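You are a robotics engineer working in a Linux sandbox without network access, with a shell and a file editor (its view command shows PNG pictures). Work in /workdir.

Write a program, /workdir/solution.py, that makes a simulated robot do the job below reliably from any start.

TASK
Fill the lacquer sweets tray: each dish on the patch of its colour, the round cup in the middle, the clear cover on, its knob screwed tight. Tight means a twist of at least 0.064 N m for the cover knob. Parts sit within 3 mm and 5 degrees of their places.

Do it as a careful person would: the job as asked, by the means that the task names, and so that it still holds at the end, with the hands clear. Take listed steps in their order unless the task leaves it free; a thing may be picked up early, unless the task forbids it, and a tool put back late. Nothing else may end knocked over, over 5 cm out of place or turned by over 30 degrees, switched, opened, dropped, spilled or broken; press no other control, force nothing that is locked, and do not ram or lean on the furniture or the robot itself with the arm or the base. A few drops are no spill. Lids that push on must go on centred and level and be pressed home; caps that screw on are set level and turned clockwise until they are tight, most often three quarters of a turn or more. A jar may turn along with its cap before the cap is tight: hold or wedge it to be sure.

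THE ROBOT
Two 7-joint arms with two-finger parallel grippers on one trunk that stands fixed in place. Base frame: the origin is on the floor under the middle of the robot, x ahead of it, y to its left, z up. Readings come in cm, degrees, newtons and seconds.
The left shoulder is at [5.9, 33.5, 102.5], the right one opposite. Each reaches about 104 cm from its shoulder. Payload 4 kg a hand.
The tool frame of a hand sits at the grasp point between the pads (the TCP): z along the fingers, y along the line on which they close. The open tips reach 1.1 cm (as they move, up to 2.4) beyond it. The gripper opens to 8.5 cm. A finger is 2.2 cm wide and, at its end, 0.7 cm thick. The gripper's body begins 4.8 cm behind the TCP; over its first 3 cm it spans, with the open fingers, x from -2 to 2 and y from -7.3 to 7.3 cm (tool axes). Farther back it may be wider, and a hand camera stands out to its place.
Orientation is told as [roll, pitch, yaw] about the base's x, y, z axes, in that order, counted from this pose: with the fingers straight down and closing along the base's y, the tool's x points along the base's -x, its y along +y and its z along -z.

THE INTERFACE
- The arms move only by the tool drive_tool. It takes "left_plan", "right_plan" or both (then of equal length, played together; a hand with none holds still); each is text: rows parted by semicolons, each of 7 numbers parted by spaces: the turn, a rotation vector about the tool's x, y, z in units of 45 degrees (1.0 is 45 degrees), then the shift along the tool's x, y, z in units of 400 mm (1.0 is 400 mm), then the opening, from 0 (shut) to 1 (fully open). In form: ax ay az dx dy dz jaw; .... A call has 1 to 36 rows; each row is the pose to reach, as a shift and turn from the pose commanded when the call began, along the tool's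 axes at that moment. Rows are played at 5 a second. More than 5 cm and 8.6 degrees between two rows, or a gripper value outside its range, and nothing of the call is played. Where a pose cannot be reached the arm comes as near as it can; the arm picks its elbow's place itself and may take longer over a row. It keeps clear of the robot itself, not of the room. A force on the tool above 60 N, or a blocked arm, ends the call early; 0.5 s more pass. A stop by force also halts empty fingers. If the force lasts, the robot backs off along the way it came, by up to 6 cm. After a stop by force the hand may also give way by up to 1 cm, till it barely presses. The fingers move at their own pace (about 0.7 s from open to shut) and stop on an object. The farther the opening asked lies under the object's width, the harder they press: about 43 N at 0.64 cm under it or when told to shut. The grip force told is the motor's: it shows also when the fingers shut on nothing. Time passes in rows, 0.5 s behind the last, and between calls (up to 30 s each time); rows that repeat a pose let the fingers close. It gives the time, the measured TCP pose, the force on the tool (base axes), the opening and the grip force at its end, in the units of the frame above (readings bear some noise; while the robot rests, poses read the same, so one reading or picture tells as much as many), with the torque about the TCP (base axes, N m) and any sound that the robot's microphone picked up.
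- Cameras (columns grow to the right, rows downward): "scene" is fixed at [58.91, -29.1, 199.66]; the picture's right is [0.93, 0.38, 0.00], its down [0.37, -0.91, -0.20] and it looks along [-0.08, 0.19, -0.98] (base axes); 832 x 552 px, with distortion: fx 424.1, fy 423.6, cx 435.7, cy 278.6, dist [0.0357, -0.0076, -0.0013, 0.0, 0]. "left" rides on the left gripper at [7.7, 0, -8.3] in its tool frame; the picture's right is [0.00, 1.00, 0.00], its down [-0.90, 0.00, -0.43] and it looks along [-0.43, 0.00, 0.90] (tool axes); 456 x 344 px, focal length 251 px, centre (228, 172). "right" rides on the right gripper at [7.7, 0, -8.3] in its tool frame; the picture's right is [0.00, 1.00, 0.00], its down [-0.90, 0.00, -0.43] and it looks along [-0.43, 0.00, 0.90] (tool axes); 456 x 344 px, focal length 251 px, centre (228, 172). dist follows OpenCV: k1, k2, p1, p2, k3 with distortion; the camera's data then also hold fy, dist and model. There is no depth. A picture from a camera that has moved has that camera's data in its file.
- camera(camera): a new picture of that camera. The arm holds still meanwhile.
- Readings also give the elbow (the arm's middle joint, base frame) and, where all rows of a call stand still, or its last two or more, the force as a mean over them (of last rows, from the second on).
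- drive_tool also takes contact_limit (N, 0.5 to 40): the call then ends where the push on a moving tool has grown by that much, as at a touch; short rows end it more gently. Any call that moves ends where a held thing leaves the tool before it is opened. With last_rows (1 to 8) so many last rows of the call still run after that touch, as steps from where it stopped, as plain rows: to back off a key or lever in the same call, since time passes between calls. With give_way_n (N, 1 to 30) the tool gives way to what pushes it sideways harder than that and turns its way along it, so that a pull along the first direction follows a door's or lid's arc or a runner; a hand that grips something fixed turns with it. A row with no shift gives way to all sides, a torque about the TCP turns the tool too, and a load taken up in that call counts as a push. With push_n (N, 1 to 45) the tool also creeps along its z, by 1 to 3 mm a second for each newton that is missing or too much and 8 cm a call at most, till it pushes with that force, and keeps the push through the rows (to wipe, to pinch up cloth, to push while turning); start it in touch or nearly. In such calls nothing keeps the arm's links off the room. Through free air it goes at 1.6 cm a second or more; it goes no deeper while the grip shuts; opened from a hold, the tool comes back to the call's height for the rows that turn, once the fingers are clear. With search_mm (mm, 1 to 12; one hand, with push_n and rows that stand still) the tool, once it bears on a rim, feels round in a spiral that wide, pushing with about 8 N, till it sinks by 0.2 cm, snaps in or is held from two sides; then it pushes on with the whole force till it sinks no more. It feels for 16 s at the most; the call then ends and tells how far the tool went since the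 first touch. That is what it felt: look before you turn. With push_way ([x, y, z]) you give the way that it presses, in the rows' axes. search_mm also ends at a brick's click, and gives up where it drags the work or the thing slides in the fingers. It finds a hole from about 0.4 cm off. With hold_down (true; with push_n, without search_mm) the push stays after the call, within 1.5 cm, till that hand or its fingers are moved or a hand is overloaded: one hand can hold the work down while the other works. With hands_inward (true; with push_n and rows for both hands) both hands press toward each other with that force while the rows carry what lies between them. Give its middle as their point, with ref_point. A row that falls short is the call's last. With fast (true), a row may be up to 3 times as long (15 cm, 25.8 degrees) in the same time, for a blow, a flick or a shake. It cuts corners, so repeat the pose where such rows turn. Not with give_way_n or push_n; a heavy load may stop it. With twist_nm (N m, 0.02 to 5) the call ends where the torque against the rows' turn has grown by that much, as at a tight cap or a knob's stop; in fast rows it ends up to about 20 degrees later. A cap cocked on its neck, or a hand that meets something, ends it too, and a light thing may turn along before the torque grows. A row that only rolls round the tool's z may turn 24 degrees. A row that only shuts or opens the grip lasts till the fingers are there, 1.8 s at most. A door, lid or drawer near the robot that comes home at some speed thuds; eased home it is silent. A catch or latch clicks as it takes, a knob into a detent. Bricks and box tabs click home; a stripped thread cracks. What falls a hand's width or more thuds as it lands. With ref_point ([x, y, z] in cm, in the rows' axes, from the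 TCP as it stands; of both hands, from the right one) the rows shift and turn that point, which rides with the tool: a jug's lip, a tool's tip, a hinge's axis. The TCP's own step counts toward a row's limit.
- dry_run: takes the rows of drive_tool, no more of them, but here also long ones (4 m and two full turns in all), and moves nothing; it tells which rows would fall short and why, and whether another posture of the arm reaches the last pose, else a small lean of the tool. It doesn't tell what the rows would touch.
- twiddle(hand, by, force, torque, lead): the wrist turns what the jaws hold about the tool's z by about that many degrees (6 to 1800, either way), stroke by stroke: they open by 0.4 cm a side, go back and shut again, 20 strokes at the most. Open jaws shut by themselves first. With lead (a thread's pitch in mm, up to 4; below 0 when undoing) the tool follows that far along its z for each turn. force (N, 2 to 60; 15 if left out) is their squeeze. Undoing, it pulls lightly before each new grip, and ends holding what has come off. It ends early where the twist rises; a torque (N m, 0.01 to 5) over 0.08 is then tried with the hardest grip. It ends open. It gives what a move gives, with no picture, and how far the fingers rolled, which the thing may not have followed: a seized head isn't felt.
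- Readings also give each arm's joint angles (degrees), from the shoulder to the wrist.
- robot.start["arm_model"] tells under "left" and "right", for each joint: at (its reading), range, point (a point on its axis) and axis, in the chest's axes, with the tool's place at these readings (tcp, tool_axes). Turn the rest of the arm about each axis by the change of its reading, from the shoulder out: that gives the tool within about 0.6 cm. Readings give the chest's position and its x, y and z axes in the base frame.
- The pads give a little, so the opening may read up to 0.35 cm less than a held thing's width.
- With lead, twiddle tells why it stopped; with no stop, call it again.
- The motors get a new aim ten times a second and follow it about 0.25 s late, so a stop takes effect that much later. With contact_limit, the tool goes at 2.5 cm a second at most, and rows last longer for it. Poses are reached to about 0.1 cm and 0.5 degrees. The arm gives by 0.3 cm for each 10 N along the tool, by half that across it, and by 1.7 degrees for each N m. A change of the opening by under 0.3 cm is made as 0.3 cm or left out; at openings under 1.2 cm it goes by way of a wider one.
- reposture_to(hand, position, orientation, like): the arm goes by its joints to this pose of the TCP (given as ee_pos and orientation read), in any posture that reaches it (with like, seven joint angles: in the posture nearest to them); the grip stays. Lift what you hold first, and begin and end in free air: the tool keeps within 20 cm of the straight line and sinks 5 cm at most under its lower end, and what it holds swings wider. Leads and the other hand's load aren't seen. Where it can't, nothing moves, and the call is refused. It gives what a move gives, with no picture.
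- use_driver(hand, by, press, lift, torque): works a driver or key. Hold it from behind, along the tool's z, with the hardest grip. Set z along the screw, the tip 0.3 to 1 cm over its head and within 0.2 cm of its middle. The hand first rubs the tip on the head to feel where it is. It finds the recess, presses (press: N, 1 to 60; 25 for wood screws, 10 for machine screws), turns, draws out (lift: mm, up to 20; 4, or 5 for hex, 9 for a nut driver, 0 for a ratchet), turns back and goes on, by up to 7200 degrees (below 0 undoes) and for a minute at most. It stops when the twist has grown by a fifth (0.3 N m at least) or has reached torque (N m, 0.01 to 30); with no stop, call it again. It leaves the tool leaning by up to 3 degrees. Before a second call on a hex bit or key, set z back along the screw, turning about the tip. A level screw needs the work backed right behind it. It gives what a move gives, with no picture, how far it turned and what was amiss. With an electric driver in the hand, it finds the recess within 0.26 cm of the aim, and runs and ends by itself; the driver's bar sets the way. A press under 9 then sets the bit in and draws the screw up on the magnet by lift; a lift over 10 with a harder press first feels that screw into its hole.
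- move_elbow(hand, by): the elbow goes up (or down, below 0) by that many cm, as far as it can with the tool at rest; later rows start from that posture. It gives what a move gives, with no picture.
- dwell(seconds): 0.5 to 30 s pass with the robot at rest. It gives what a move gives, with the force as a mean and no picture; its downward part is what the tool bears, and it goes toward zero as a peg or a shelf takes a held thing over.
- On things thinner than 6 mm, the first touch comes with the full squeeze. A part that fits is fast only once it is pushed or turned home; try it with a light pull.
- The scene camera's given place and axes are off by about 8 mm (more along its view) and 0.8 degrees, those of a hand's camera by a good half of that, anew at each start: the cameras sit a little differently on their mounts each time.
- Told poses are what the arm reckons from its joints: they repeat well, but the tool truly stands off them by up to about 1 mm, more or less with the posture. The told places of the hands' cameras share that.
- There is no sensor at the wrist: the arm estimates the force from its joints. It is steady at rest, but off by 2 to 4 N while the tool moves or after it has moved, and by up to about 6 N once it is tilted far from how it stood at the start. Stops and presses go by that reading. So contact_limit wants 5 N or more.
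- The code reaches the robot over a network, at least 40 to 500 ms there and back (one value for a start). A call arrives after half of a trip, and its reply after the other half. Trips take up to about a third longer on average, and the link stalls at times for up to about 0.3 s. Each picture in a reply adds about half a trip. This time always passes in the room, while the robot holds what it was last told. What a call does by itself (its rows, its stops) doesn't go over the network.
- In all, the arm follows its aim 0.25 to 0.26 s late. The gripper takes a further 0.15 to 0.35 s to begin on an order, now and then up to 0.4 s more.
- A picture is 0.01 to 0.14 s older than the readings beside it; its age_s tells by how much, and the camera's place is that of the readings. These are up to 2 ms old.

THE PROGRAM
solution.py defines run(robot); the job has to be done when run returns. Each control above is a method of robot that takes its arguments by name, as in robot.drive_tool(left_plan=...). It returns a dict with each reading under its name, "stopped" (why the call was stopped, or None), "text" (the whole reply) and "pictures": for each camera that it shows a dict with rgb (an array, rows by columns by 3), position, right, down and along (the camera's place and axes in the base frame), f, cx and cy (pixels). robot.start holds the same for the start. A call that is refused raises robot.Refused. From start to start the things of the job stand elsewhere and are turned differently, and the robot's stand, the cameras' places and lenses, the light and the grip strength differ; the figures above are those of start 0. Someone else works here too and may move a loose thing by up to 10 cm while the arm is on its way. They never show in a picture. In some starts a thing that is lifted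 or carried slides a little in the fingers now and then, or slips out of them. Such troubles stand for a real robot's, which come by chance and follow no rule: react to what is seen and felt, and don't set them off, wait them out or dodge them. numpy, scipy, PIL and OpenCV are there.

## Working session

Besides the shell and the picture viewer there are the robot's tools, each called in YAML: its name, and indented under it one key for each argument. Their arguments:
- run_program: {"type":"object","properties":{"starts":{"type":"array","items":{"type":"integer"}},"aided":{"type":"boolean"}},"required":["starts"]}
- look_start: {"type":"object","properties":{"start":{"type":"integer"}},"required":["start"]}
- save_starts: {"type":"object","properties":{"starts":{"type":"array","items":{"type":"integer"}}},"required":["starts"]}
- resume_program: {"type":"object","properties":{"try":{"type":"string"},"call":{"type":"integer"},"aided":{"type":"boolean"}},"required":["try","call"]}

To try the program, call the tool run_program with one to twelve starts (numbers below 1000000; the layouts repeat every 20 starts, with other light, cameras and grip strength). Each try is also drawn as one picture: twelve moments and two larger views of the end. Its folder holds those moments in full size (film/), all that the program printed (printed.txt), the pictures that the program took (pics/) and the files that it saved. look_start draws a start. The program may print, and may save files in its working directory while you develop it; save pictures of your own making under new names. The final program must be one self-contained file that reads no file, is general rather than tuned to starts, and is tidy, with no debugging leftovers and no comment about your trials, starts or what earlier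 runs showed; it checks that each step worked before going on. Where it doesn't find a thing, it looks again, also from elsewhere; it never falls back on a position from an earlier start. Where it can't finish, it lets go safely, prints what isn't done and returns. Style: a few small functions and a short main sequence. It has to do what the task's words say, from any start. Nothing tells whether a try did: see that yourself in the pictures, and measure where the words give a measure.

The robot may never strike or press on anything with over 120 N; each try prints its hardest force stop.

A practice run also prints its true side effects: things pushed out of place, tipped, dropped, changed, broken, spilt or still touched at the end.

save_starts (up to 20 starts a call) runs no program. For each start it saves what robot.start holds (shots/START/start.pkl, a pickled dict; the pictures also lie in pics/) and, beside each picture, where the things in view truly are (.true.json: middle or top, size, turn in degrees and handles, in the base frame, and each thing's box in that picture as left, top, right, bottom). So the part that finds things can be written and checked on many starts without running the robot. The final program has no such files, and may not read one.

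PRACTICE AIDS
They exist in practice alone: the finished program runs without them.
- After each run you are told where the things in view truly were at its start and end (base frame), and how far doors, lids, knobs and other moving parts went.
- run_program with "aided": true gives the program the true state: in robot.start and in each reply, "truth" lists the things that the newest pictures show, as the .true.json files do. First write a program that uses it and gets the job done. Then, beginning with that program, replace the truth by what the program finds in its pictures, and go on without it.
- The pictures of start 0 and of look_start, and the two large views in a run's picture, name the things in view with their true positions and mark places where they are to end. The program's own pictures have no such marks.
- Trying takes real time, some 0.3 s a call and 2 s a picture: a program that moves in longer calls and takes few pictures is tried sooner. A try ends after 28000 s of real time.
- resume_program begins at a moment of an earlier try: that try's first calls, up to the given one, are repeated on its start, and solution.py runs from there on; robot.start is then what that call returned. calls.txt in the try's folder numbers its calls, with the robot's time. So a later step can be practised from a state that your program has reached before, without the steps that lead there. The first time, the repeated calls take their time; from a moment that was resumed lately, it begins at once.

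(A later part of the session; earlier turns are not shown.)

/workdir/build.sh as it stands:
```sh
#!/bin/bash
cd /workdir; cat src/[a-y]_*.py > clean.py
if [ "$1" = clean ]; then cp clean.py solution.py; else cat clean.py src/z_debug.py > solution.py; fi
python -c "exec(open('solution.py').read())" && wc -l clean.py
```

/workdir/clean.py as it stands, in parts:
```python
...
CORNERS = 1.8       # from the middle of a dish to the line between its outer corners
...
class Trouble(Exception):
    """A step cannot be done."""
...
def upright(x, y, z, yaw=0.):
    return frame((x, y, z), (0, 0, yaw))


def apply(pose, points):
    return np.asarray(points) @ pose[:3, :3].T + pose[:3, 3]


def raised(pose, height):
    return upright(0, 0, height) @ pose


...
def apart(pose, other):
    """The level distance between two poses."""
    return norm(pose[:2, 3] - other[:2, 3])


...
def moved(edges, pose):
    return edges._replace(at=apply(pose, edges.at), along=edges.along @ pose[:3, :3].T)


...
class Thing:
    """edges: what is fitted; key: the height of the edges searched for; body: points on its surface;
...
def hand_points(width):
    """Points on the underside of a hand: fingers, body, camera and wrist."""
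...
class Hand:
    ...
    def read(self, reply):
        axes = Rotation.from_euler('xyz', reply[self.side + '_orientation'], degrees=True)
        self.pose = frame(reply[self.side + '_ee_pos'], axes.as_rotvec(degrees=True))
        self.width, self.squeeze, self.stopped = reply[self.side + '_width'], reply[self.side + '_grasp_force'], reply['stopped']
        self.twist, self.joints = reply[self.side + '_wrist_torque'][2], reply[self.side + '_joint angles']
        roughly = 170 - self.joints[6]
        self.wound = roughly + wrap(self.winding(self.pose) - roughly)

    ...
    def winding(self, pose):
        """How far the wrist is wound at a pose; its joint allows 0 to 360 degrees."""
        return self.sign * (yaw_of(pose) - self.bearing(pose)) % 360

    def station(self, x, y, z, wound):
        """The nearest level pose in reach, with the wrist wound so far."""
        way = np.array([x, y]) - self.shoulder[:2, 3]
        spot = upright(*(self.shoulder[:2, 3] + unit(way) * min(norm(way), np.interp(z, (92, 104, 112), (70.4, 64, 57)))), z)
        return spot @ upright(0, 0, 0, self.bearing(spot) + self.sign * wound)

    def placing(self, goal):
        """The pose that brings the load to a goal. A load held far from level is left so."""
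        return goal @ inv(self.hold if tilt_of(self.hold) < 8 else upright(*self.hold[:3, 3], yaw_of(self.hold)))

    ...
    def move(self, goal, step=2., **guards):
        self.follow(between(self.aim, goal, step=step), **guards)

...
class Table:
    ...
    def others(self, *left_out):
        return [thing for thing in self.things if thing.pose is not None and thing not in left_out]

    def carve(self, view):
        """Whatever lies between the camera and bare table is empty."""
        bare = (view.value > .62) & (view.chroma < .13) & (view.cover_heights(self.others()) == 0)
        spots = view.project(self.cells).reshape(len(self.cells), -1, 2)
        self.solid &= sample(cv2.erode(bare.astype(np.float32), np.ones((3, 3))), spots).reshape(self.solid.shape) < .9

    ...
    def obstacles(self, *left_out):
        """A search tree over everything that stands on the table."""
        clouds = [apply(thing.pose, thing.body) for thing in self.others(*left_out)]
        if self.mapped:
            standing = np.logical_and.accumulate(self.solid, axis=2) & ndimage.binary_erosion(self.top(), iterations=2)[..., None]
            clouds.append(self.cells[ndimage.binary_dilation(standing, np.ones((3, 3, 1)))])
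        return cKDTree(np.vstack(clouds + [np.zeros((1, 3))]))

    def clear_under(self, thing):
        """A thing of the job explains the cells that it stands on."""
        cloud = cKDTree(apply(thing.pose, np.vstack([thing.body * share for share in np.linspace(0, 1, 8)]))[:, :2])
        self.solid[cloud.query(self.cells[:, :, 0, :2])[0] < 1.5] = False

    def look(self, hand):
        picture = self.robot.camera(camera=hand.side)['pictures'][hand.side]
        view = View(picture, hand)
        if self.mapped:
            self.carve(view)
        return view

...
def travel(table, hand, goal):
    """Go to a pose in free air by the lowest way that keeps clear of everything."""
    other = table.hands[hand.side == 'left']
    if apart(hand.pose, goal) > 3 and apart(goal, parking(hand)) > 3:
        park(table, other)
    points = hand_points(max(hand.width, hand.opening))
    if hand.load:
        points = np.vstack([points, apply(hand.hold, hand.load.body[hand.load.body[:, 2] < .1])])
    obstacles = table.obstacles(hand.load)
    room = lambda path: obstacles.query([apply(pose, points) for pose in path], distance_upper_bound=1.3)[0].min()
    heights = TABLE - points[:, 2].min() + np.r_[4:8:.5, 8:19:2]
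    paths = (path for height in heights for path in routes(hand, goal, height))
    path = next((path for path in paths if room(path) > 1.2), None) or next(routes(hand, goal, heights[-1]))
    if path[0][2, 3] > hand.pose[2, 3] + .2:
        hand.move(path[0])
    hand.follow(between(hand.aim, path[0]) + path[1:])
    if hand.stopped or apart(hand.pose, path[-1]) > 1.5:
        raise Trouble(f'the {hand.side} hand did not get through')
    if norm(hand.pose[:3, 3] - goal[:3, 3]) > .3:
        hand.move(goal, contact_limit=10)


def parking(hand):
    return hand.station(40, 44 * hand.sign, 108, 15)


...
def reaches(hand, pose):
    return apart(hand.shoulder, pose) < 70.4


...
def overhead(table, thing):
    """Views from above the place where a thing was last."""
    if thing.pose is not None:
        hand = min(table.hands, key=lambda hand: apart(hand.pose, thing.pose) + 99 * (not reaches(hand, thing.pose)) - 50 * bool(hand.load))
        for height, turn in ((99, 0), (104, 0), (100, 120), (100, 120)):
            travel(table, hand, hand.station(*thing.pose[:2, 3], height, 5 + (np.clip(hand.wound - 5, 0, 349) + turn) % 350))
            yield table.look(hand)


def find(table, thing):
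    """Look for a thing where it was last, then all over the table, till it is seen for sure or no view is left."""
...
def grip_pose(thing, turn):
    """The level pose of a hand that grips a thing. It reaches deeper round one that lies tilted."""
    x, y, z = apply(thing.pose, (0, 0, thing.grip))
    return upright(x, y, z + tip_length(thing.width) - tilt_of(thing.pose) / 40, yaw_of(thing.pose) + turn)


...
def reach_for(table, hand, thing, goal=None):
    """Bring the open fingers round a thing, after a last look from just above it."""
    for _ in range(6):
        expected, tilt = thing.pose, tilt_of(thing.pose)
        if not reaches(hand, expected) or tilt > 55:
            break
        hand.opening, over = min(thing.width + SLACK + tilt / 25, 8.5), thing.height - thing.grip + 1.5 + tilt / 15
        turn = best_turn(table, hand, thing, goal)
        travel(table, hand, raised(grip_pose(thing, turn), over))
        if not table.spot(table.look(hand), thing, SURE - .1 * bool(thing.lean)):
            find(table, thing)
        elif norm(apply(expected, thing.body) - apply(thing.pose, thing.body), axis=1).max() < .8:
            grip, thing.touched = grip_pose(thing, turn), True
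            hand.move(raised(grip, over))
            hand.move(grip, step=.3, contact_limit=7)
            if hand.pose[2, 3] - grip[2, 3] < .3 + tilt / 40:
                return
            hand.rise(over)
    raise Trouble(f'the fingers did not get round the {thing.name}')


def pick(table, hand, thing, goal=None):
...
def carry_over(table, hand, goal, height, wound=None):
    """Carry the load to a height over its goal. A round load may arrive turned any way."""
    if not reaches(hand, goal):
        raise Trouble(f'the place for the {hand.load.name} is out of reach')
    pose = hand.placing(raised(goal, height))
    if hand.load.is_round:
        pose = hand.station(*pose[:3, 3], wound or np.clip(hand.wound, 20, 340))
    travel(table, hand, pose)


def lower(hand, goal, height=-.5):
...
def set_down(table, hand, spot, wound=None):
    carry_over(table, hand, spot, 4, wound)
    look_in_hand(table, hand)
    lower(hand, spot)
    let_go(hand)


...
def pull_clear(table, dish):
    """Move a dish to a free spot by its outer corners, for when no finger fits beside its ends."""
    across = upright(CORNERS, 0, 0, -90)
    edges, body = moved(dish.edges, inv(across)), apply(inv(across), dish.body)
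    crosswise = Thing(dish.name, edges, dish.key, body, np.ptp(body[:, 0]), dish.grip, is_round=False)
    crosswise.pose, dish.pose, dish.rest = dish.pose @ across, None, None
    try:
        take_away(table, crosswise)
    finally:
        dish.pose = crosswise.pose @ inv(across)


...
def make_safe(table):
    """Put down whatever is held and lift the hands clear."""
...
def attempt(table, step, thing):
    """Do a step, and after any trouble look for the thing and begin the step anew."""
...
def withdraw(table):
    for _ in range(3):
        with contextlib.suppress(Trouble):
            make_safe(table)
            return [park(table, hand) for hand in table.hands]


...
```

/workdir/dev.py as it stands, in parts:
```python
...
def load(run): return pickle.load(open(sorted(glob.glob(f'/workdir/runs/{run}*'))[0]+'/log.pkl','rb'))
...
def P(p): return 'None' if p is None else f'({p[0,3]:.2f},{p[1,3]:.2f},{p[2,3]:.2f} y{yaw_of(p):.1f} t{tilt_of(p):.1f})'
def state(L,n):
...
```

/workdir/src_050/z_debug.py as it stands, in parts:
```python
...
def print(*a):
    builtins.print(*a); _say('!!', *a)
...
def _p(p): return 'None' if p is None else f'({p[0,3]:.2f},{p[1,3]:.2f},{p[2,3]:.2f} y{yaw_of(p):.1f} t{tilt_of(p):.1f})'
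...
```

```bash
cd /workdir && cat > t_room2.py <<'E'
from dev import *
ims=[]
for r,name in (('049_start125','green dish'),('055_start276','red dish')):
    L=load(r)
    for a,b in zip(L['looks'],L['looks'][1:]):
        if b['load']==name and not a['load']:
            t,v,k=state(L,a['n']); t.solid,t.mapped=L['solid'],True
            th=[x for x in t.things if x.name==name][0]; O=t.obstacles(th); pts=hand_points(6.7)
            h=t.hands[a['side']=='right']
            for turn in (90,270):
                g=grip_pose(th,turn); d,i=O.query(apply(g,pts)); j=d[12:].argmin()+12
                print(r,turn,P(g),'min',d[12:].min().round(2),'pt',pts[j],'cell',O.data[i[j]],'n<1',(d<1).sum(),'cost',np.exp(-1.5*d).sum().round(2),'wound',round(h.winding(g)))
            for turn in (0,180):
                g=grip_pose(th,turn); g[:3,3]=apply(th.pose,(1.8,0,g[2,3]-82)); d,i=O.query(apply(g,hand_points(8.5)))
                print('   cross',turn,P(g),d[12:].min().round(2),d[:12].min().round(2),'cost',np.exp(-1.5*d).sum().round(2),'reach',apart(h.shoulder,g).round(1))
            print(P(a['hand']))
            prev=[k for k in L['looks'] if k['n']<a['n'] and k['side']==a['side']]
            ims+=[a['pic']['rgb'][...,::-1]]
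    ims.append(cv2.resize(L['start']['pictures']['scene']['rgb'][...,::-1],(518,344)))
cv2.imwrite('v/s.png',cv2.resize(np.vstack([np.hstack(ims[:2]),np.hstack(ims[2:4])]),None,fx=1.6,fy=1.6))
E
rm -f v/s.png; python t_room2.py
```

```text
049_start125 90 (69.55,-18.59,85.56 y86.9 t0.0) min 0.37 pt [ 2.  -7.3  4.8] cell [ 77. -17.  90.] n<1 1 cost 0.85 wound 286
049_start125 270 (69.55,-18.59,85.56 y-93.1 t0.0) min 0.37 pt [-2.   7.3  4.8] cell [ 77. -17.  90.] n<1 1 cost 0.84 wound 106
   cross 0 (71.34,-18.69,85.56 y-3.1 t0.0) 0.99 3.94 cost 1.29 reach 67.2
   cross 180 (71.34,-18.69,85.56 y176.9 t0.0) 0.17 3.94 cost 6.14 reach 67.2
(69.51,-18.62,88.41 y87.2 t0.1)
055_start276 90 (65.46,21.36,85.56 y-161.6 t0.0) min 0.5 pt [-2.   7.3  4.8] cell [70. 15. 90.] n<1 2 cost 1.9 wound 210
055_start276 270 (65.46,21.36,85.56 y18.4 t0.0) min 0.5 pt [ 2.  -7.3  4.8] cell [70. 15. 90.] n<1 2 cost 1.92 wound 30
   cross 0 (64.89,23.07,85.56 y108.4 t0.0) 0.35 6.14 cost 2.13 reach 59.9
   cross 180 (64.89,23.07,85.56 y-71.6 t0.0) 3.76 6.14 cost 0.02 reach 59.9
(65.54,21.34,95.47 y-161.9 t0.7)
```

View /workdir/v/s.png

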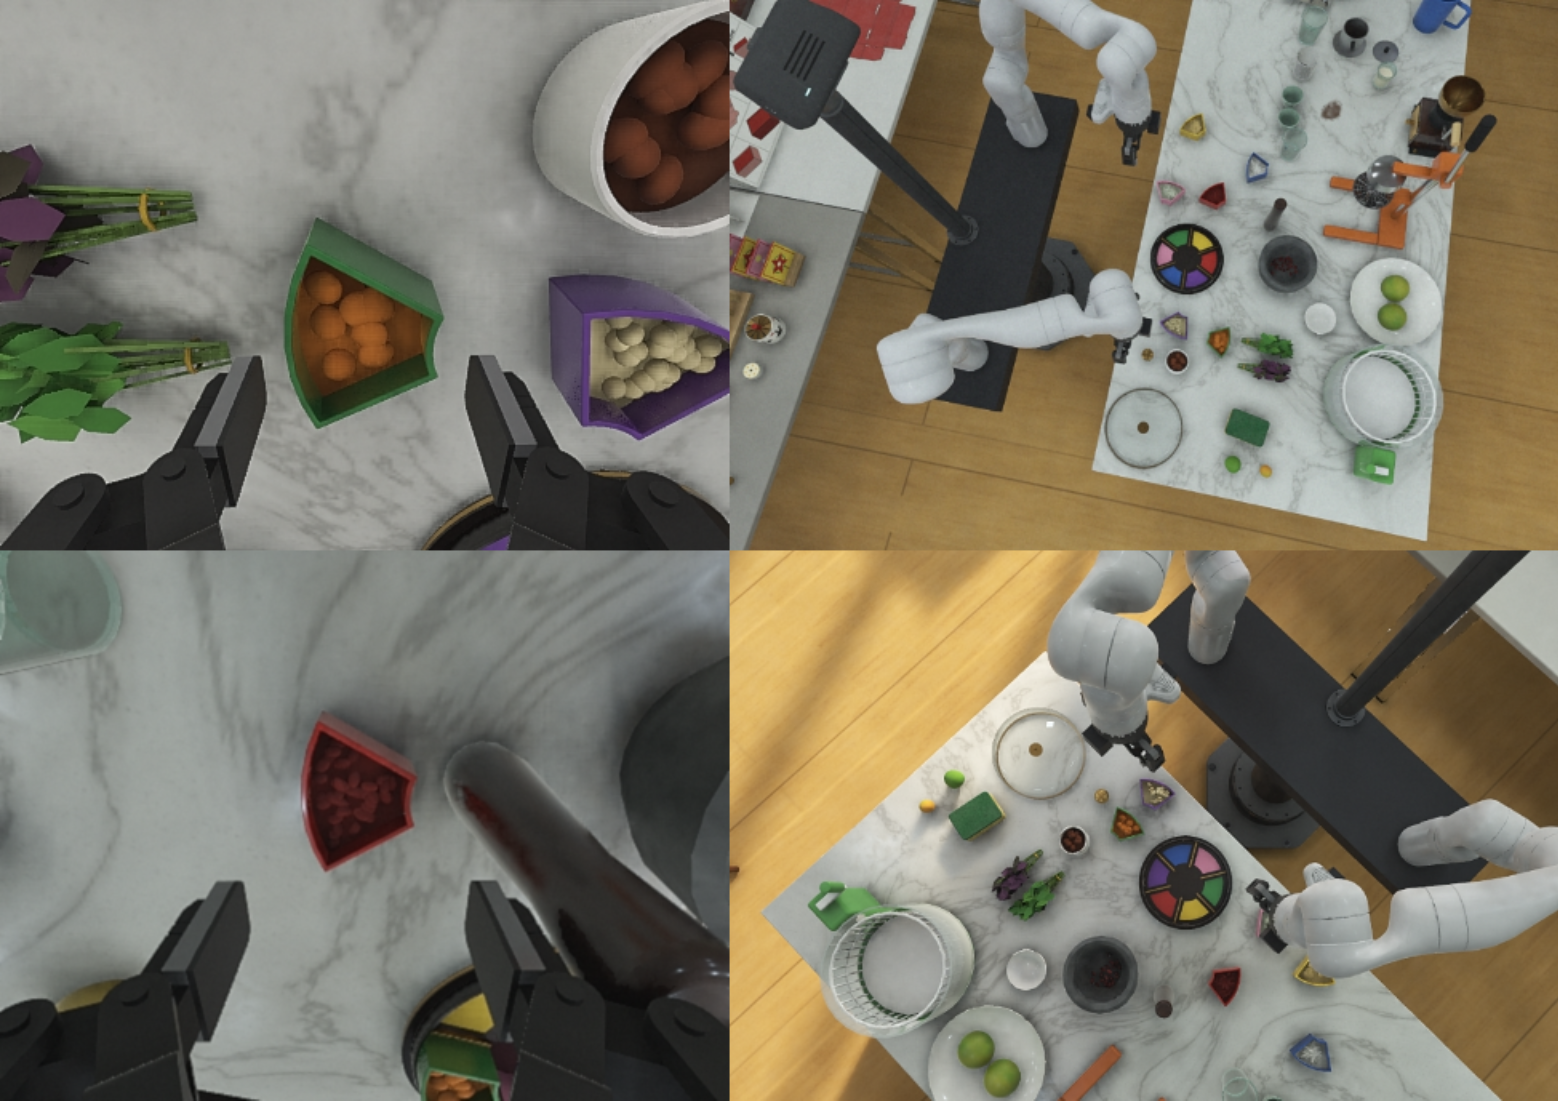

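```bash
cd /workdir && cat > t_room3.py <<'E'
from dev import *
import os
from multiprocessing import Pool
def job(r):
    L=pickle.load(open(r+'/log.pkl','rb')); out=[]
    i0=[i for i,k in enumerate(L['looks']) if k['poses']['red dish'] is not None][0]
    t0,_,_=state(L,L['looks'][i0]['n'])
    for k in L['looks'][:i0]: t0.carve(state(L,k['n'])[1])
    for x in t0.others(): t0.clear_under(x)
    solid=t0.solid
    for k in L['looks'][i0:]:
        t,v,_=state(L,k['n']); t.solid,t.mapped=solid,True
        load=[x for x in t.things if x.name==k['load']]
        d=t.obstacles(*load).query(apply(k['hand'],hand_points(k['width'])))[0]
        out.append((round(float(d[12:].min()),1),round(float(d[:12].min()),1),k['n'],k['load'],round(float(k['hand'][2,3]))))
        t.carve(v)
    return os.path.basename(r),sorted(out)[0],sorted(out,key=lambda o:o[1])[0]
with Pool(2) as p: R=p.map(job,sorted(glob.glob('runs/055*')+glob.glob('runs/049*')+glob.glob('runs/04[34]*')))
for r in sorted(R,key=lambda r:r[1][0])[:12]: print(r)
print()
for r in sorted(R,key=lambda r:r[2][1])[:8]: print(r)
E
time python t_room3.py
```

```text
('044_start109', (0.1, 2.7, 110, 'red dish', 90), (6.9, 0.8, 94, 'pink dish', 88))
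('049_start125', (0.2, 1.8, 40, None, 88), (5.4, 0.7, 153, 'yellow dish', 88))
('043_start66', (0.4, 2.7, 119, 'pink dish', 90), (0.5, 0.8, 122, 'pink dish', 88))
('044_start103', (0.4, 4.5, 66, 'purple dish', 90), (7.0, 0.7, 92, 'pink dish', 88))
('044_start106', (0.4, 2.8, 129, 'pink dish', 90), (3.4, 0.3, 61, None, 88))
('049_start122', (0.4, 3.6, 68, 'purple dish', 90), (3.2, 0.7, 162, 'red dish', 88))
('049_start123', (0.4, 4.4, 65, 'purple dish', 90), (7.0, 0.7, 132, 'blue dish', 88))
('055_start276', (0.4, 0.1, 123, None, 95), (0.4, 0.1, 123, None, 95))
('049_start129', (0.5, 2.7, 110, 'red dish', 90), (0.6, 0.7, 113, 'red dish', 88))
('055_start231', (0.5, 1.0, 168, 'yellow dish', 89), (1.5, 0.7, 126, 'red dish', 88))
('044_start115', (0.6, 2.0, 60, None, 88), (3.7, 0.7, 92, 'red dish', 88))
('049_start131', (0.6, 2.7, 145, 'yellow dish', 90), (6.9, 0.3, 236, None, 99))

('055_start276', (0.4, 0.1, 123, None, 95), (0.4, 0.1, 123, None, 95))
('044_start106', (0.4, 2.8, 129, 'pink dish', 90), (3.4, 0.3, 61, None, 88))
('049_start131', (0.6, 2.7, 145, 'yellow dish', 90), (6.9, 0.3, 236, None, 99))
('049_start126', (1.0, 0.4, 107, 'pink dish', 88), (1.0, 0.4, 107, 'pink dish', 88))
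('043_start73', (2.4, 1.9, 118, None, 88), (4.7, 0.5, 173, 'yellow dish', 88))
('043_start57', (1.9, 1.9, 59, None, 88), (6.4, 0.6, 111, 'red dish', 88))
('043_start64', (3.1, 3.0, 162, 'yellow dish', 91), (3.2, 0.6, 165, 'yellow dish', 88))
('043_start68', (3.1, 2.0, 58, None, 88), (7.0, 0.6, 128, 'blue dish', 88))
real	1m5.801s
user	2m2.948s
sys	0m4.221s
```

```bash
cd /workdir && python - <<'E'
p='src/e_travel.py'; s=open(p).read()
s=s.replace('''    """Go to a pose in free air by the lowest way that keeps clear of everything."""''','''    """Go to a pose by the lowest way that keeps clear of everything; gives False, and stays above it, if something is in the way there."""''')
s=s.replace('''        hand.move(goal, contact_limit=10)

''','''        hand.move(goal, contact_limit=10)
    if touched := hand.stopped:
        hand.move(path[-1])
    return not touched

''')
s=s.replace('''    """Views from above the place where a thing was last."""
    if thing.pose is not None:
        hand = min(table.hands, key=lambda hand: apart(hand.pose, thing.pose) + 99 * (not reaches(hand, thing.pose)) - 50 * bool(hand.load))
        for height, turn in ((99, 0), (104, 0), (100, 120), (100, 120)):
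            travel(table, hand, hand.station(*thing.pose[:2, 3], height, 5 + (np.clip(hand.wound - 5, 0, 349) + turn) % 350))
            yield table.look(hand)
''','''    """Views from above the place where a thing was last: by the handier arm, then by the other if it reaches."""
    if thing.pose is None:
        return
    hands = sorted(table.hands, key=lambda hand: (not reaches(hand, thing.pose), not hand.load, apart(hand.pose, thing.pose)))
    for hand in hands[:1 + reaches(hands[1], thing.pose)]:
        for height, turn in ((99, 0), (104, 0), (100, 120), (100, 120)):
            travel(table, hand, hand.station(*thing.pose[:2, 3], height, 5 + (np.clip(hand.wound - 5, 0, 349) + turn) % 350))
            yield table.look(hand)
''')
open(p,'w').write(s)
p='src/f_job.py'; s=open(p).read()
s=s.replace('''        travel(table, hand, raised(grip_pose(thing, turn), over))
        if not table.spot''','''        if not travel(table, hand, raised(grip_pose(thing, turn), over)):
            break
        if not table.spot''')
s=s.replace('''    if not reaches(hand, goal):
        raise Trouble(f'the place for the {hand.load.name} is out of reach')
    pose = hand.placing(raised(goal, height))
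    if hand.load.is_round:
        pose = hand.station(*pose[:3, 3], wound or np.clip(hand.wound, 20, 340))
    travel(table, hand, pose)
''','''    pose = hand.placing(raised(goal, height))
    if hand.load.is_round:
        pose = hand.station(*pose[:3, 3], wound or np.clip(hand.wound, 20, 340))
    if not (reaches(hand, goal) and travel(table, hand, pose)):
        raise Trouble(f'the hand does not get to the place for the {hand.load.name}')
''')
s=s.replace('''for when no finger fits beside its ends."""''','''for when the hand has no room at its ends."""''')
open(p,'w').write(s)
E
./build.sh; awk 'length>140' clean.py; diff src_050/e_travel.py src/e_travel.py
```

```text
1184 clean.py
        plan = ';'.join(' '.join(f'{value:.5f}' for value in (*(DOWN[:3, :3] @ turn / 45), *(DOWN[:3, :3] @ shift / 40), self.opening / 8.5))
18c18
<     """Go to a pose in free air by the lowest way that keeps clear of everything."""
---
>     """Go to a pose by the lowest way that keeps clear of everything; gives False, and stays above it, if something is in the way there."""
36a37,39
>     if touched := hand.stopped:
>         hand.move(path[-1])
>     return not touched
65,67c68,72
<     """Views from above the place where a thing was last."""
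<     if thing.pose is not None:
<         hand = min(table.hands, key=lambda hand: apart(hand.pose, thing.pose) + 99 * (not reaches(hand, thing.pose)) - 50 * bool(hand.load))
---
>     """Views from above the place where a thing was last: by the handier arm, then by the other if it reaches."""
>     if thing.pose is None:
>         return
>     hands = sorted(table.hands, key=lambda hand: (not reaches(hand, thing.pose), not hand.load, apart(hand.pose, thing.pose)))
>     for hand in hands[:1 + reaches(hands[1], thing.pose)]:
```

```bash
cd /workdir && sed -i 's|    """Go to a pose by the lowest way that keeps clear of everything; gives False, and stays above it, if something is in the way there."""|    """Go to a pose by the lowest way that keeps clear of everything. If the hand meets something on its way down,\n    it goes back up; gives whether it arrived."""|' src/e_travel.py && ./build.sh && sed -n 17,42p src/e_travel.py
```

```text
1185 clean.py
def travel(table, hand, goal):
    """Go to a pose by the lowest way that keeps clear of everything. If the hand meets something on its way down,
    it goes back up; gives whether it arrived."""
    other = table.hands[hand.side == 'left']
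    if apart(hand.pose, goal) > 3 and apart(goal, parking(hand)) > 3:
        park(table, other)
    points = hand_points(max(hand.width, hand.opening))
    if hand.load:
        points = np.vstack([points, apply(hand.hold, hand.load.body[hand.load.body[:, 2] < .1])])
    obstacles = table.obstacles(hand.load)
    room = lambda path: obstacles.query([apply(pose, points) for pose in path], distance_upper_bound=1.3)[0].min()
    heights = TABLE - points[:, 2].min() + np.r_[4:8:.5, 8:19:2]
    paths = (path for height in heights for path in routes(hand, goal, height))
    path = next((path for path in paths if room(path) > 1.2), None) or next(routes(hand, goal, heights[-1]))
    if path[0][2, 3] > hand.pose[2, 3] + .2:
        hand.move(path[0])
    hand.follow(between(hand.aim, path[0]) + path[1:])
    if hand.stopped or apart(hand.pose, path[-1]) > 1.5:
        raise Trouble(f'the {hand.side} hand did not get through')
    if norm(hand.pose[:3, 3] - goal[:3, 3]) > .3:
        hand.move(goal, contact_limit=10)
    if touched := hand.stopped:
        hand.move(path[-1])
    return not touched
```

run_program:
  starts: [219,276,231]

```text
start 219: the program ran to its end; ended at 653 s after 312 calls; force stops 0; side effects: none; picture: runs/056_start219/film.png
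truly, at the start (base frame, cm): lacquer sweets tray middle [52.5, 13.5, 83.0], turned -87.0 degrees; red sweets dish middle [62.6, 30.8, 83.5], turned 9.0 degrees; yellow sweets dish middle [49.3, 40.1, 83.5], turned 62.0 degrees; green sweets dish middle [58.0, -4.3, 83.5], turned -99.0 degrees; pink sweets dish middle [48.7, 30.0, 83.5], turned 6.0 degrees; blue sweets dish middle [59.2, 54.2, 83.5], turned 161.0 degrees; purple sweets dish middle [47.9, -5.7, 83.5], turned 87.0 degrees; round sweets cup middle [58.8, -14.1, 84.2], turned -80.0 degrees; clear tray cover middle [55.3, -31.6, 85.0], turned 11.0 degrees; cover knob middle [44.5, -15.2, 83.5], turned -10.0 degrees; pestle middle [73.0, 25.0, 90.0], turned -90.0 degrees; juice glass middle [75.0, 47.0, 86.0], turned -82.0 degrees; mint bunch middle [77.2, -7.0, 83.6], turned -90.0 degrees; perilla bunch middle [77.2, -13.5, 83.6], turned -90.0 degrees; sponge middle [75.0, -28.0, 83.6]; stone mortar middle [78.0, 13.0, 86.3], turned -90.0 degrees
truly, at the end (base frame, cm): lacquer sweets tray middle [52.6, 13.5, 83.0], turned -88.0 degrees; red sweets dish middle [58.2, 13.8, 84.3], turned -87.0 degrees; yellow sweets dish middle [55.1, 18.5, 84.3], turned -28.0 degrees; green sweets dish middle [49.5, 18.2, 84.3], turned 33.0 degrees; pink sweets dish middle [46.9, 13.2, 84.3], turned 92.0 degrees; blue sweets dish middle [49.9, 8.4, 84.3], turned 153.0 degrees; purple sweets dish middle [55.6, 8.7, 84.3], turned -147.0 degrees; round sweets cup middle [52.6, 13.4, 85.0], turned -55.0 degrees; clear tray cover middle [52.7, 13.5, 85.8], turned 34.0 degrees; cover knob middle [52.7, 13.5, 89.6], turned -134.0 degrees; lime middle [73.0, -37.0, 84.0], turned -80.0 degrees; juice glass middle [75.0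, 47.0, 86.0], turned -82.0 degrees; tea cup middle [73.0, 55.0, 84.1], turned -86.0 degrees; pestle middle [73.0, 25.0, 90.0], turned -90.0 degrees
Done: the tray is filled and covered, and the knob bore a twist of 0.33 N m.

start 276: the program ran to its end; ended at 799 s after 336 calls; force stops 0; side effects: none; picture: runs/056_start276/film.png
truly, at the start (base frame, cm): lacquer sweets tray middle [48.9, 2.2, 83.0], turned -91.0 degrees; red sweets dish middle [57.8, 21.8, 83.5], turned 23.0 degrees; yellow sweets dish middle [42.9, 32.8, 83.5], turned -54.0 degrees; green sweets dish middle [49.9, -14.8, 83.5], turned 91.0 degrees; pink sweets dish middle [43.4, 21.0, 83.5], turned 96.0 degrees; blue sweets dish middle [54.6, 43.5, 83.5], turned -68.0 degrees; purple sweets dish middle [40.8, -15.2, 83.5], turned 113.0 degrees; round sweets cup middle [59.2, -20.0, 84.2], turned -124.0 degrees; clear tray cover middle [51.7, -38.6, 85.0], turned -11.0 degrees; cover knob middle [48.7, -22.8, 83.5], turned 176.0 degrees; pestle middle [68.0, 15.0, 90.0], turned -90.0 degrees; stone mortar middle [73.0, 3.0, 86.3], turned -90.0 degrees; juice glass middle [70.0, 37.0, 86.0], turned -82.0 degrees; tea cup middle [68.0, 45.0, 84.1], turned -86.0 degrees
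truly, at the end (base frame, cm): lacquer sweets tray middle [49.0, 2.0, 83.0], turned -91.0 degrees; red sweets dish middle [54.6, 2.0, 84.3], turned -90.0 degrees; yellow sweets dish middle [52.0, 6.9, 84.3], turned -31.0 degrees; green sweets dish middle [46.3, 7.0, 84.3], turned 29.0 degrees; pink sweets dish middle [43.4, 2.2, 84.3], turned 89.0 degrees; blue sweets dish middle [46.2, -2.9, 84.3], turned 149.0 degrees; purple sweets dish middle [51.8, -2.9, 84.3], turned -151.0 degrees; round sweets cup middle [49.0, 2.1, 85.0], turned -105.0 degrees; clear tray cover middle [49.2, 2.0, 85.8], turned 28.0 degrees; cover knob middle [49.2, 2.0, 89.6], turned -116.0 degrees; tea cup middle [68.0, 45.0, 84.1], turned -86.0 degrees; lime middle [68.0, -47.0, 84.0], turned -80.0 degrees; juice glass middle [70.0, 37.0, 86.0], turned -82.0 degrees; sponge middle [70.0, -38.0, 83.6]; kumquat middle [76.0, -47.0, 83.4], turned -93.0 degrees; pestle middle [68.0, 15.0, 90.0], turned -90.0 degrees
Trouble: the yellow dish slipped out of the fingers
Trouble: the cover slipped out of the fingers
Done: the tray is filled and covered, and the knob bore a twist of 0.13 N m.

start 231: the program ran to its end; ended at 647 s after 325 calls; force stops 0; side effects: none; picture: runs/056_start231/film.png
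truly, at the start (base frame, cm): lacquer sweets tray middle [57.4, -1.5, 83.0], turned -94.0 degrees; red sweets dish middle [58.3, 15.3, 83.5], turned -100.0 degrees; yellow sweets dish middle [47.5, 30.9, 83.5], turned -138.0 degrees; green sweets dish middle [58.4, -19.3, 83.5], turned -18.0 degrees; pink sweets dish middle [46.0, 13.8, 83.5], turned -10.0 degrees; blue sweets dish middle [68.7, 21.7, 83.5], turned -54.0 degrees; purple sweets dish middle [45.9, -19.2, 83.5], turned -98.0 degrees; round sweets cup middle [63.2, -30.4, 84.2], turned -91.0 degrees; clear tray cover middle [54.9, -49.0, 85.0], turned -37.0 degrees; cover knob middle [55.0, -29.7, 83.5], turned -147.0 degrees; perilla bunch middle [77.2, -28.5, 83.6], turned -90.0 degrees; mint bunch middle [77.2, -22.0, 83.6], turned -90.0 degrees; sponge middle [75.0, -43.0, 83.6]; lime middle [73.0, -52.0, 84.0], turned -80.0 degrees; pestle middle [73.0, 10.0, 90.0], turned -90.0 degrees
truly, at the end (base frame, cm): lacquer sweets tray middle [57.7, -1.7, 83.0], turned -94.0 degrees; red sweets dish middle [63.4, -2.1, 84.3], turned -94.0 degrees; yellow sweets dish middle [60.9, 3.0, 84.3], turned -34.0 degrees; green sweets dish middle [55.3, 3.5, 84.3], turned 26.0 degrees; pink sweets dish middle [52.0, -1.3, 84.3], turned 86.0 degrees; blue sweets dish middle [54.6, -6.4, 84.3], turned 146.0 degrees; purple sweets dish middle [60.2, -6.8, 84.3], turned -154.0 degrees; round sweets cup middle [57.7, -1.7, 85.0], turned -65.0 degrees; clear tray cover middle [57.8, -1.5, 85.8], turned 10.0 degrees; cover knob middle [57.8, -1.5, 89.6], turned -127.0 degrees; tea cup middle [73.0, 47.0, 84.1], turned -98.0 degrees; tea cup middle [73.0, 40.0, 84.1], turned -86.0 degrees; lime middle [73.0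, -52.0, 84.0], turned -80.0 degrees; sponge middle [75.0, -43.0, 83.6]; juice glass middle [75.0, 32.0, 86.0], turned -82.0 degrees; measuring cup middle [75.0, 57.0, 85.9], turned -101.0 degrees
truly, parts that move: citrus press ram slides from 0 (shut) to 70 (open) mm: 0 at the start, 0 to 0 on the way, 0 at the end
Done: the tray is filled and covered, and the knob bore a twist of 0.45 N m.
```

```bash
cd /workdir && sed -n "$(grep -n '> screw' runs/056_start276/debug.txt | head -1 | cut -d: -f1),\$p" runs/056_start276/debug.txt | grep "stroke\|!!\|> \(screw\|tighten\|close\|bring\|find\|pick\)\|< review\|twist_nm\|push_n" | cut -c1-215; grep -h "Done" runs/0[45]*/printed.txt | grep -o "0\.[0-9]*" | sort | uniq -c | tr '\n' ' '
```

```text
> screw  cover
> stroke right cover 
  236 t513.8 r n29 (51.63,-38.61,90.84 y30.2 t0.4) w323 j [-3, 28, 6, 96, -3, 55, -140] jaw 2.95 22.9 F[-2.5, -2.4, 9.0] Tz -0.04 {'push_n': 10, 'twist_nm': 0.25}  
   < stroke 0.010000000000000002
> stroke right cover 
  242 t538.9 r n29 (51.62,-38.62,90.81 y30.7 t0.3) w323 j [-5, 28, 3, 96, -2, 55, -141] jaw 2.95 22.7 F[-1.6, 0.6, -0.8] Tz 0.03 {'push_n': 10, 'twist_nm': 0.25} stopped in row 29 (right hand): the torque grew by th
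  243 t541.4 r n8 (51.61,-38.61,90.80 y23.0 t0.4) w331 j [-4, 28, 5, 96, -3, 55, -147] jaw 2.95 28.4 F[-3.6, -0.8, 10.7] Tz -0.08 {'push_n': 10}  
   < stroke -0.009999999999999995
> stroke right cover 
  249 t564.9 r n29 (51.66,-38.64,90.84 y80.4 t0.4) w273 j [-20, 30, -19, 96, 12, 56, -103] jaw 2.95 22.8 F[-2.1, -0.8, -0.5] Tz -0.02 {'push_n': 10, 'twist_nm': 0.25} stopped in row 25 (right hand): the torque grew 
  250 t567.4 r n8 (51.66,-38.64,90.83 y72.5 t0.4) w281 j [-18, 30, -16, 96, 10, 56, -110] jaw 2.95 23.3 F[-3.8, -0.5, 10.4] Tz -0.08 {'push_n': 10}  
   < stroke 0.009999999999999995
> close  cover
   < review True blu(-0.00,0.06,0.00 y-0.5 t0.0) pur(-0.08,-0.02,0.00 y-0.4 t0.0) red(-0.09,0.05,0.00 y0.1 t0.0) pin(-0.00,-0.10,0.00 y-0.2 t0.0) yel(-0.05,-0.04,0.00 y-0.1 t0.0) gre(0.03,-0.05,0.00 y-0.5 t0.0) cup(
> bring  cover
> pick  right cover
!! Trouble: the cover slipped out of the fingers
> find  cover
> close  cover
   < review True blu(-0.00,0.06,0.00 y-0.3 t0.0) pur(-0.07,-0.02,0.00 y-0.4 t0.0) red(-0.09,0.06,0.00 y0.2 t0.0) pin(0.01,-0.10,0.00 y-0.2 t0.0) yel(-0.05,-0.03,0.00 y-0.2 t0.0) gre(0.02,-0.05,0.00 y-0.2 t0.0) cup(0
> bring  cover
> pick  right cover
   < review True cov(0.02,-0.10,0.00 y0.0 t0.0)
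> tighten  cover
   < review True red(-0.11,0.05,0.00 y0.1 t0.0) yel(-0.06,-0.04,0.00 y-0.2 t0.0) gre(0.04,-0.04,0.00 y-0.5 t0.0) pin(-0.00,-0.09,0.00 y-0.3 t0.0) blu(-0.03,0.07,0.00 y-0.6 t0.0) pur(-0.07,-0.02,0.00 y-0.1 t0.0) cup(
> screw  cover 
> stroke left cover 
  301 t685.4 l n29 (49.05,2.07,91.64 y79.4 t0.2) w115 j [46, 36, 17, 81, -11, 64, 74] jaw 2.95 23.7 F[-1.9, 0.5, -1.0] Tz 0.0 {'push_n': 10, 'twist_nm': 0.25} stopped in row 22 (left hand): the torque grew by the am
  302 t688.0 l n8 (49.06,2.06,91.63 y71.3 t0.2) w107 j [44, 36, 15, 81, -10, 64, 81] jaw 2.95 23.8 F[-4.2, 2.1, 9.5] Tz 0.05 {'push_n': 10}  
   < stroke 0.020000000000000004
> stroke left cover 
  308 t710.9 l n29 (49.12,2.03,91.55 y-18.7 t0.1) w17 j [35, 36, -1, 80, 1, 64, 162] jaw 2.95 29.0 F[-3.3, 0.6, 9.6] Tz -0.07 {'push_n': 10, 'twist_nm': 0.25}  
   < stroke -0.010000000000000009
> stroke left cover 
  314 t738.2 l n29 (49.20,2.01,91.57 y-18.7 t0.3) w17 j [35, 37, 0, 79, 0, 64, 163] jaw 2.95 23.0 F[-6.5, 0.1, 8.9] Tz -0.09 {'push_n': 10, 'twist_nm': 0.25}  
   < stroke 0.03
> stroke left cover 
  320 t759.1 l n29 (49.20,2.04,91.61 y101.0 t0.5) w137 j [50, 38, 26, 81, -18, 66, 58] jaw 2.95 28.6 F[-3.9, 0.8, 0.2] Tz -0.02 {'push_n': 10, 'twist_nm': 0.25} stopped in row 20 (left hand): the torque grew by the 
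  321 t761.6 l n8 (49.19,2.01,91.61 y93.1 t0.6) w129 j [49, 37, 24, 81, -16, 65, 64] jaw 2.95 27.8 F[-6.2, 2.6, 9.3] Tz 0.21 {'push_n': 10}  
   < stroke 0.13
> stroke left cover 
  327 t774.3 l n5 (49.04,1.85,91.66 y-65.5 t0.5) w331 j [72, 56, 79, 82, -55, 85, -110] jaw 2.88 27.3 F[-3.4, -0.3, -0.6] Tz 0.04 {'push_n': 10, 'twist_nm': 0.25} stopped in row 5 (left hand): the torque grew by the
  328 t776.8 l n8 (49.23,1.94,91.64 y-72.6 t0.7) w323 j [72, 55, 77, 82, -54, 84, -103] jaw 2.92 26.7 F[-3.2, -1.3, 8.2] Tz 0.29 {'push_n': 10}  
   < stroke 0.36
   < review True red(-0.08,0.02,0.00 y0.0 t0.0) yel(-0.03,-0.05,0.00 y-0.2 t0.0) gre(0.05,-0.03,0.00 y-0.3 t0.0) pin(0.01,-0.07,0.00 y0.2 t0.0) blu(0.00,0.08,0.00 y-0.6 t0.0) pur(-0.11,-0.00,0.00 y-0.0 t0.0) cup(0.0
!! Done: the tray is filled and covered, and the knob bore a twist of 0.13 N m.
      2 0.13       1 0.15       1 0.16       2 0.18       2 0.19       2 0.20       1 0.21       1 0.22       2 0.24       1 0.26       3 0.27       3 0.28       1 0.30       2 0.31       2 0.32       4 0.33       1 0.35       3 0.36       2 0.37       2 0.38       1 0.39       2 0.40       2 0.41       1 0.42       3 0.43       2 0.45       1 0.49 
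```

```bash
cd /workdir && cat mkresume.py; echo ------; cat b16.py; echo -----; cat b17.py
```

```text
# usage: mkresume.py RUN LOOK BODYFILE ; state is that noted just before look LOOK
from dev import *
import base64,zlib,os
os.system('./build.sh')
run,n,body=sys.argv[1],int(sys.argv[2]),open(sys.argv[3]).read()
L=load(run); k=[x for x in L['looks'] if x['n']>=n][0]
st={a:b for a,b in L['start'].items() if a!='pictures'}; st['pictures']={s:{a:b for a,b in p.items() if a!='rgb'} for s,p in L['start']['pictures'].items()}
S=dict(start=st,poses=k['poses'],rests=k['rests'],solid=L['solid'],cameras=L['cameras'])
blob=base64.b64encode(zlib.compress(pickle.dumps(S))).decode()
open('solution.py','a').write(f'''
import base64, zlib
def _run(robot):
    S = pickle.loads(zlib.decompress(base64.b64decode("{blob}")))
    now, robot.start = robot.start, S['start']
    table = Table(robot)
    for x in table.things: x.pose, x.rest = S['poses'].get(x.name), S['rests'].get(x.name)
    if 'knob' not in S['poses']: add_knob(table.cover, table.knob); table.things.remove(table.knob)
    table.solid, table.mapped = S['solid'], True
    for h, c in zip(table.hands, S['cameras']):
        h.read(now); h.camera, h.aim, h.opening = c, h.pose, min(8.5, h.width)
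    _LOG['start'] = S['start']
    body(table, robot)
{body}
''')
------
def body(table, robot):
    def stage(table, thing):
        hand = nearest_hand(table, thing.pose)
        pick(table, hand, thing, thing.pose)
        obstacles, W = table.obstacles(thing), 8.1
        def leaning(spot, lean, z): return spot @ frame((0, 0, z), (0, lean, 0)) @ upright(0, 0, tip_length(W) - .5)
        def room(spot):
            points = [apply(leaning(spot, lean, 1.3), hand_points(8.5)) for lean in (-28, 62)]
            return min(obstacles.query(np.vstack(points))[0].min(), obstacles.query(spot[:3, 3])[0] - thing.radius - 2, 3)
        places = free_spots(table, thing, [hand], 12, 48, 60)[:400:3]
        spot = max((hand.station(*place, wound) for place in places for wound in (110, 90, 250, 270)), key=room)
        set_down(table, hand, spot @ upright(1.8, 0, 0, 180))
        hand.opening = 8.5
        travel(table, hand, leaning(spot, 0, 10))
        hand.move(leaning(spot, 62, 10))
        hand.move(leaning(spot, 62, 1.5), .3, contact_limit=7)
        hand.set_jaws(7.2)
        for lean in (62, -28): hand.move(leaning(spot, lean, 4.6))
        hand.move(leaning(spot, -28, .9), .12, contact_limit=6)
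        hand.set_jaws(8.5)
        hand.move(leaning(spot, -28, 10)); hand.move(leaning(spot, 0, 10))
        print('staged', thing.name, _p(spot @ upright(0, 0, 0, 90)))
        thing.pose = spot @ upright(2, 3, 0, 50)
    for thing in [t for t in table.dishes if t.name.split()[0] in NAMES]:
        try:
            attempt(table, stage, thing)
            find(table, thing)
            attempt(table, bring, thing)
            print('brought')
        except Trouble as t: print('FAILED', t); make_safe(table)
    withdraw(table)
NAMES = ('red', 'yellow', 'green', 'pink', 'blue', 'purple')
-----
def body(table, robot):
    by = {d.colour: d for d in table.dishes}
    def stage(table, pair):
        a, b, where = pair
        hand = nearest_hand(table, a.pose)
        # b's outer corner next to a's narrow end or outer wall
        place = a.pose @ (upright(-2.75 - 4.05 - .25, 1.8, 0, -90) if where == 'in' else upright(2.82 + 4.05 + .15, -1.8, 0, 90))
        hand = fetch(table, b, place)
        set_down(table, hand, place)
        print('staged', a.name, where)
    for a, b, where in PAIRS:
        a, b = by[a], by[b]
        try:
            find(table, a)
            hand = nearest_hand(table, a.pose); pick(table, hand, a, a.pose)
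            set_down(table, hand, upright(*free_spots(table, a, [hand], 12, 40, 62)[0], 0)); find(table, a)
            stage(table, (a, b, where))
            attempt(table, bring, a); print('brought')
            attempt(table, bring, b); print('brought')
        except Trouble as t: print('FAILED', t); make_safe(table)
    withdraw(table)
PAIRS = [('yellow', 'blue', 'in'), ('pink', 'red', 'out'), ('purple', 'green', 'out')]
```

```bash
cd /workdir && cat > b18.py <<'E'
def body(table, robot):
    dish = table.dishes[0]; dish.touched = True
    make_safe(table); find(table, dish); print('at', _p(dish.pose))
    place = upright(65.45, 21.3, 82, 108.4)
    if apart(dish.pose, place) > 1:
        across = upright(CORNERS, 0, 0, -90)
        edges, body = moved(dish.edges, inv(across)), apply(inv(across), dish.body)
        crosswise = Thing(dish.name, edges, dish.key, body, np.ptp(body[:, 0]), dish.grip, is_round=False)
        crosswise.pose, dish.pose, dish.rest = dish.pose @ across, None, None
        hand = table.hands[0]
        global best_turn
        keep, best_turn = best_turn, lambda *a: 270
        pick(table, hand, crosswise, place @ across); best_turn = keep
        set_down(table, hand, place @ across)
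        dish.pose = place; print('staged')
    attempt(table, bring, dish); print('brought')
    withdraw(table)
E
python mkresume.py 055_start276 118 b18.py
```

```text
1185 clean.py
```

resume_program:
  try: "055_start276"
  call: 117

```text
start 276: the program ran to its end; ended at 370 s after 46 calls; force stops 0; side effects: none; picture: runs/057_start276/film.png
truly, at the start (base frame, cm): lacquer sweets tray middle [48.9, 2.2, 83.0], turned -91.0 degrees; red sweets dish middle [57.8, 21.8, 83.5], turned 23.0 degrees; yellow sweets dish middle [42.9, 32.8, 83.5], turned -54.0 degrees; green sweets dish middle [49.9, -14.8, 83.5], turned 91.0 degrees; pink sweets dish middle [43.4, 21.0, 83.5], turned 96.0 degrees; blue sweets dish middle [54.6, 43.5, 83.5], turned -68.0 degrees; purple sweets dish middle [40.8, -15.2, 83.5], turned 113.0 degrees; round sweets cup middle [59.2, -20.0, 84.2], turned -124.0 degrees; clear tray cover middle [51.7, -38.6, 85.0], turned -11.0 degrees; cover knob middle [48.7, -22.8, 83.5], turned 176.0 degrees; pestle middle [68.0, 15.0, 90.0], turned -90.0 degrees; stone mortar middle [73.0, 3.0, 86.3], turned -90.0 degrees; juice glass middle [70.0, 37.0, 86.0], turned -82.0 degrees; tea cup middle [68.0, 45.0, 84.1], turned -86.0 degrees
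truly, at the end (base frame, cm): lacquer sweets tray middle [48.9, 2.2, 83.0], turned -91.0 degrees; red sweets dish middle [54.6, 2.0, 84.3], turned -91.0 degrees; yellow sweets dish middle [42.9, 32.8, 83.5], turned -54.0 degrees; green sweets dish middle [46.0, 7.1, 84.3], turned 29.0 degrees; pink sweets dish middle [43.3, 2.3, 84.3], turned 90.0 degrees; blue sweets dish middle [54.6, 43.5, 83.5], turned -68.0 degrees; purple sweets dish middle [51.7, -2.8, 84.3], turned -150.0 degrees; round sweets cup middle [59.2, -20.0, 84.2], turned -124.0 degrees; clear tray cover middle [51.7, -38.6, 85.0], turned -11.0 degrees; cover knob middle [48.7, -22.8, 83.5], turned 176.0 degrees; tea cup middle [68.0, 45.0, 84.1], turned -86.0 degrees; lime middle [68.0, -47.0, 84.0], turned -80.0 degrees; juice glass middle [70.0, 37.0, 86.0], turned -82.0 degrees; sponge middle [70.0, -38.0, 83.6]; kumquat middle [76.0, -47.0, 83.4], turned -93.0 degrees; pestle middle [68.0, 15.0, 90.0], turned -90.0 degrees
at (65.48,21.36,82.00 y108.4 t0.0)
Trouble: the fingers did not get round the red dish
brought
```

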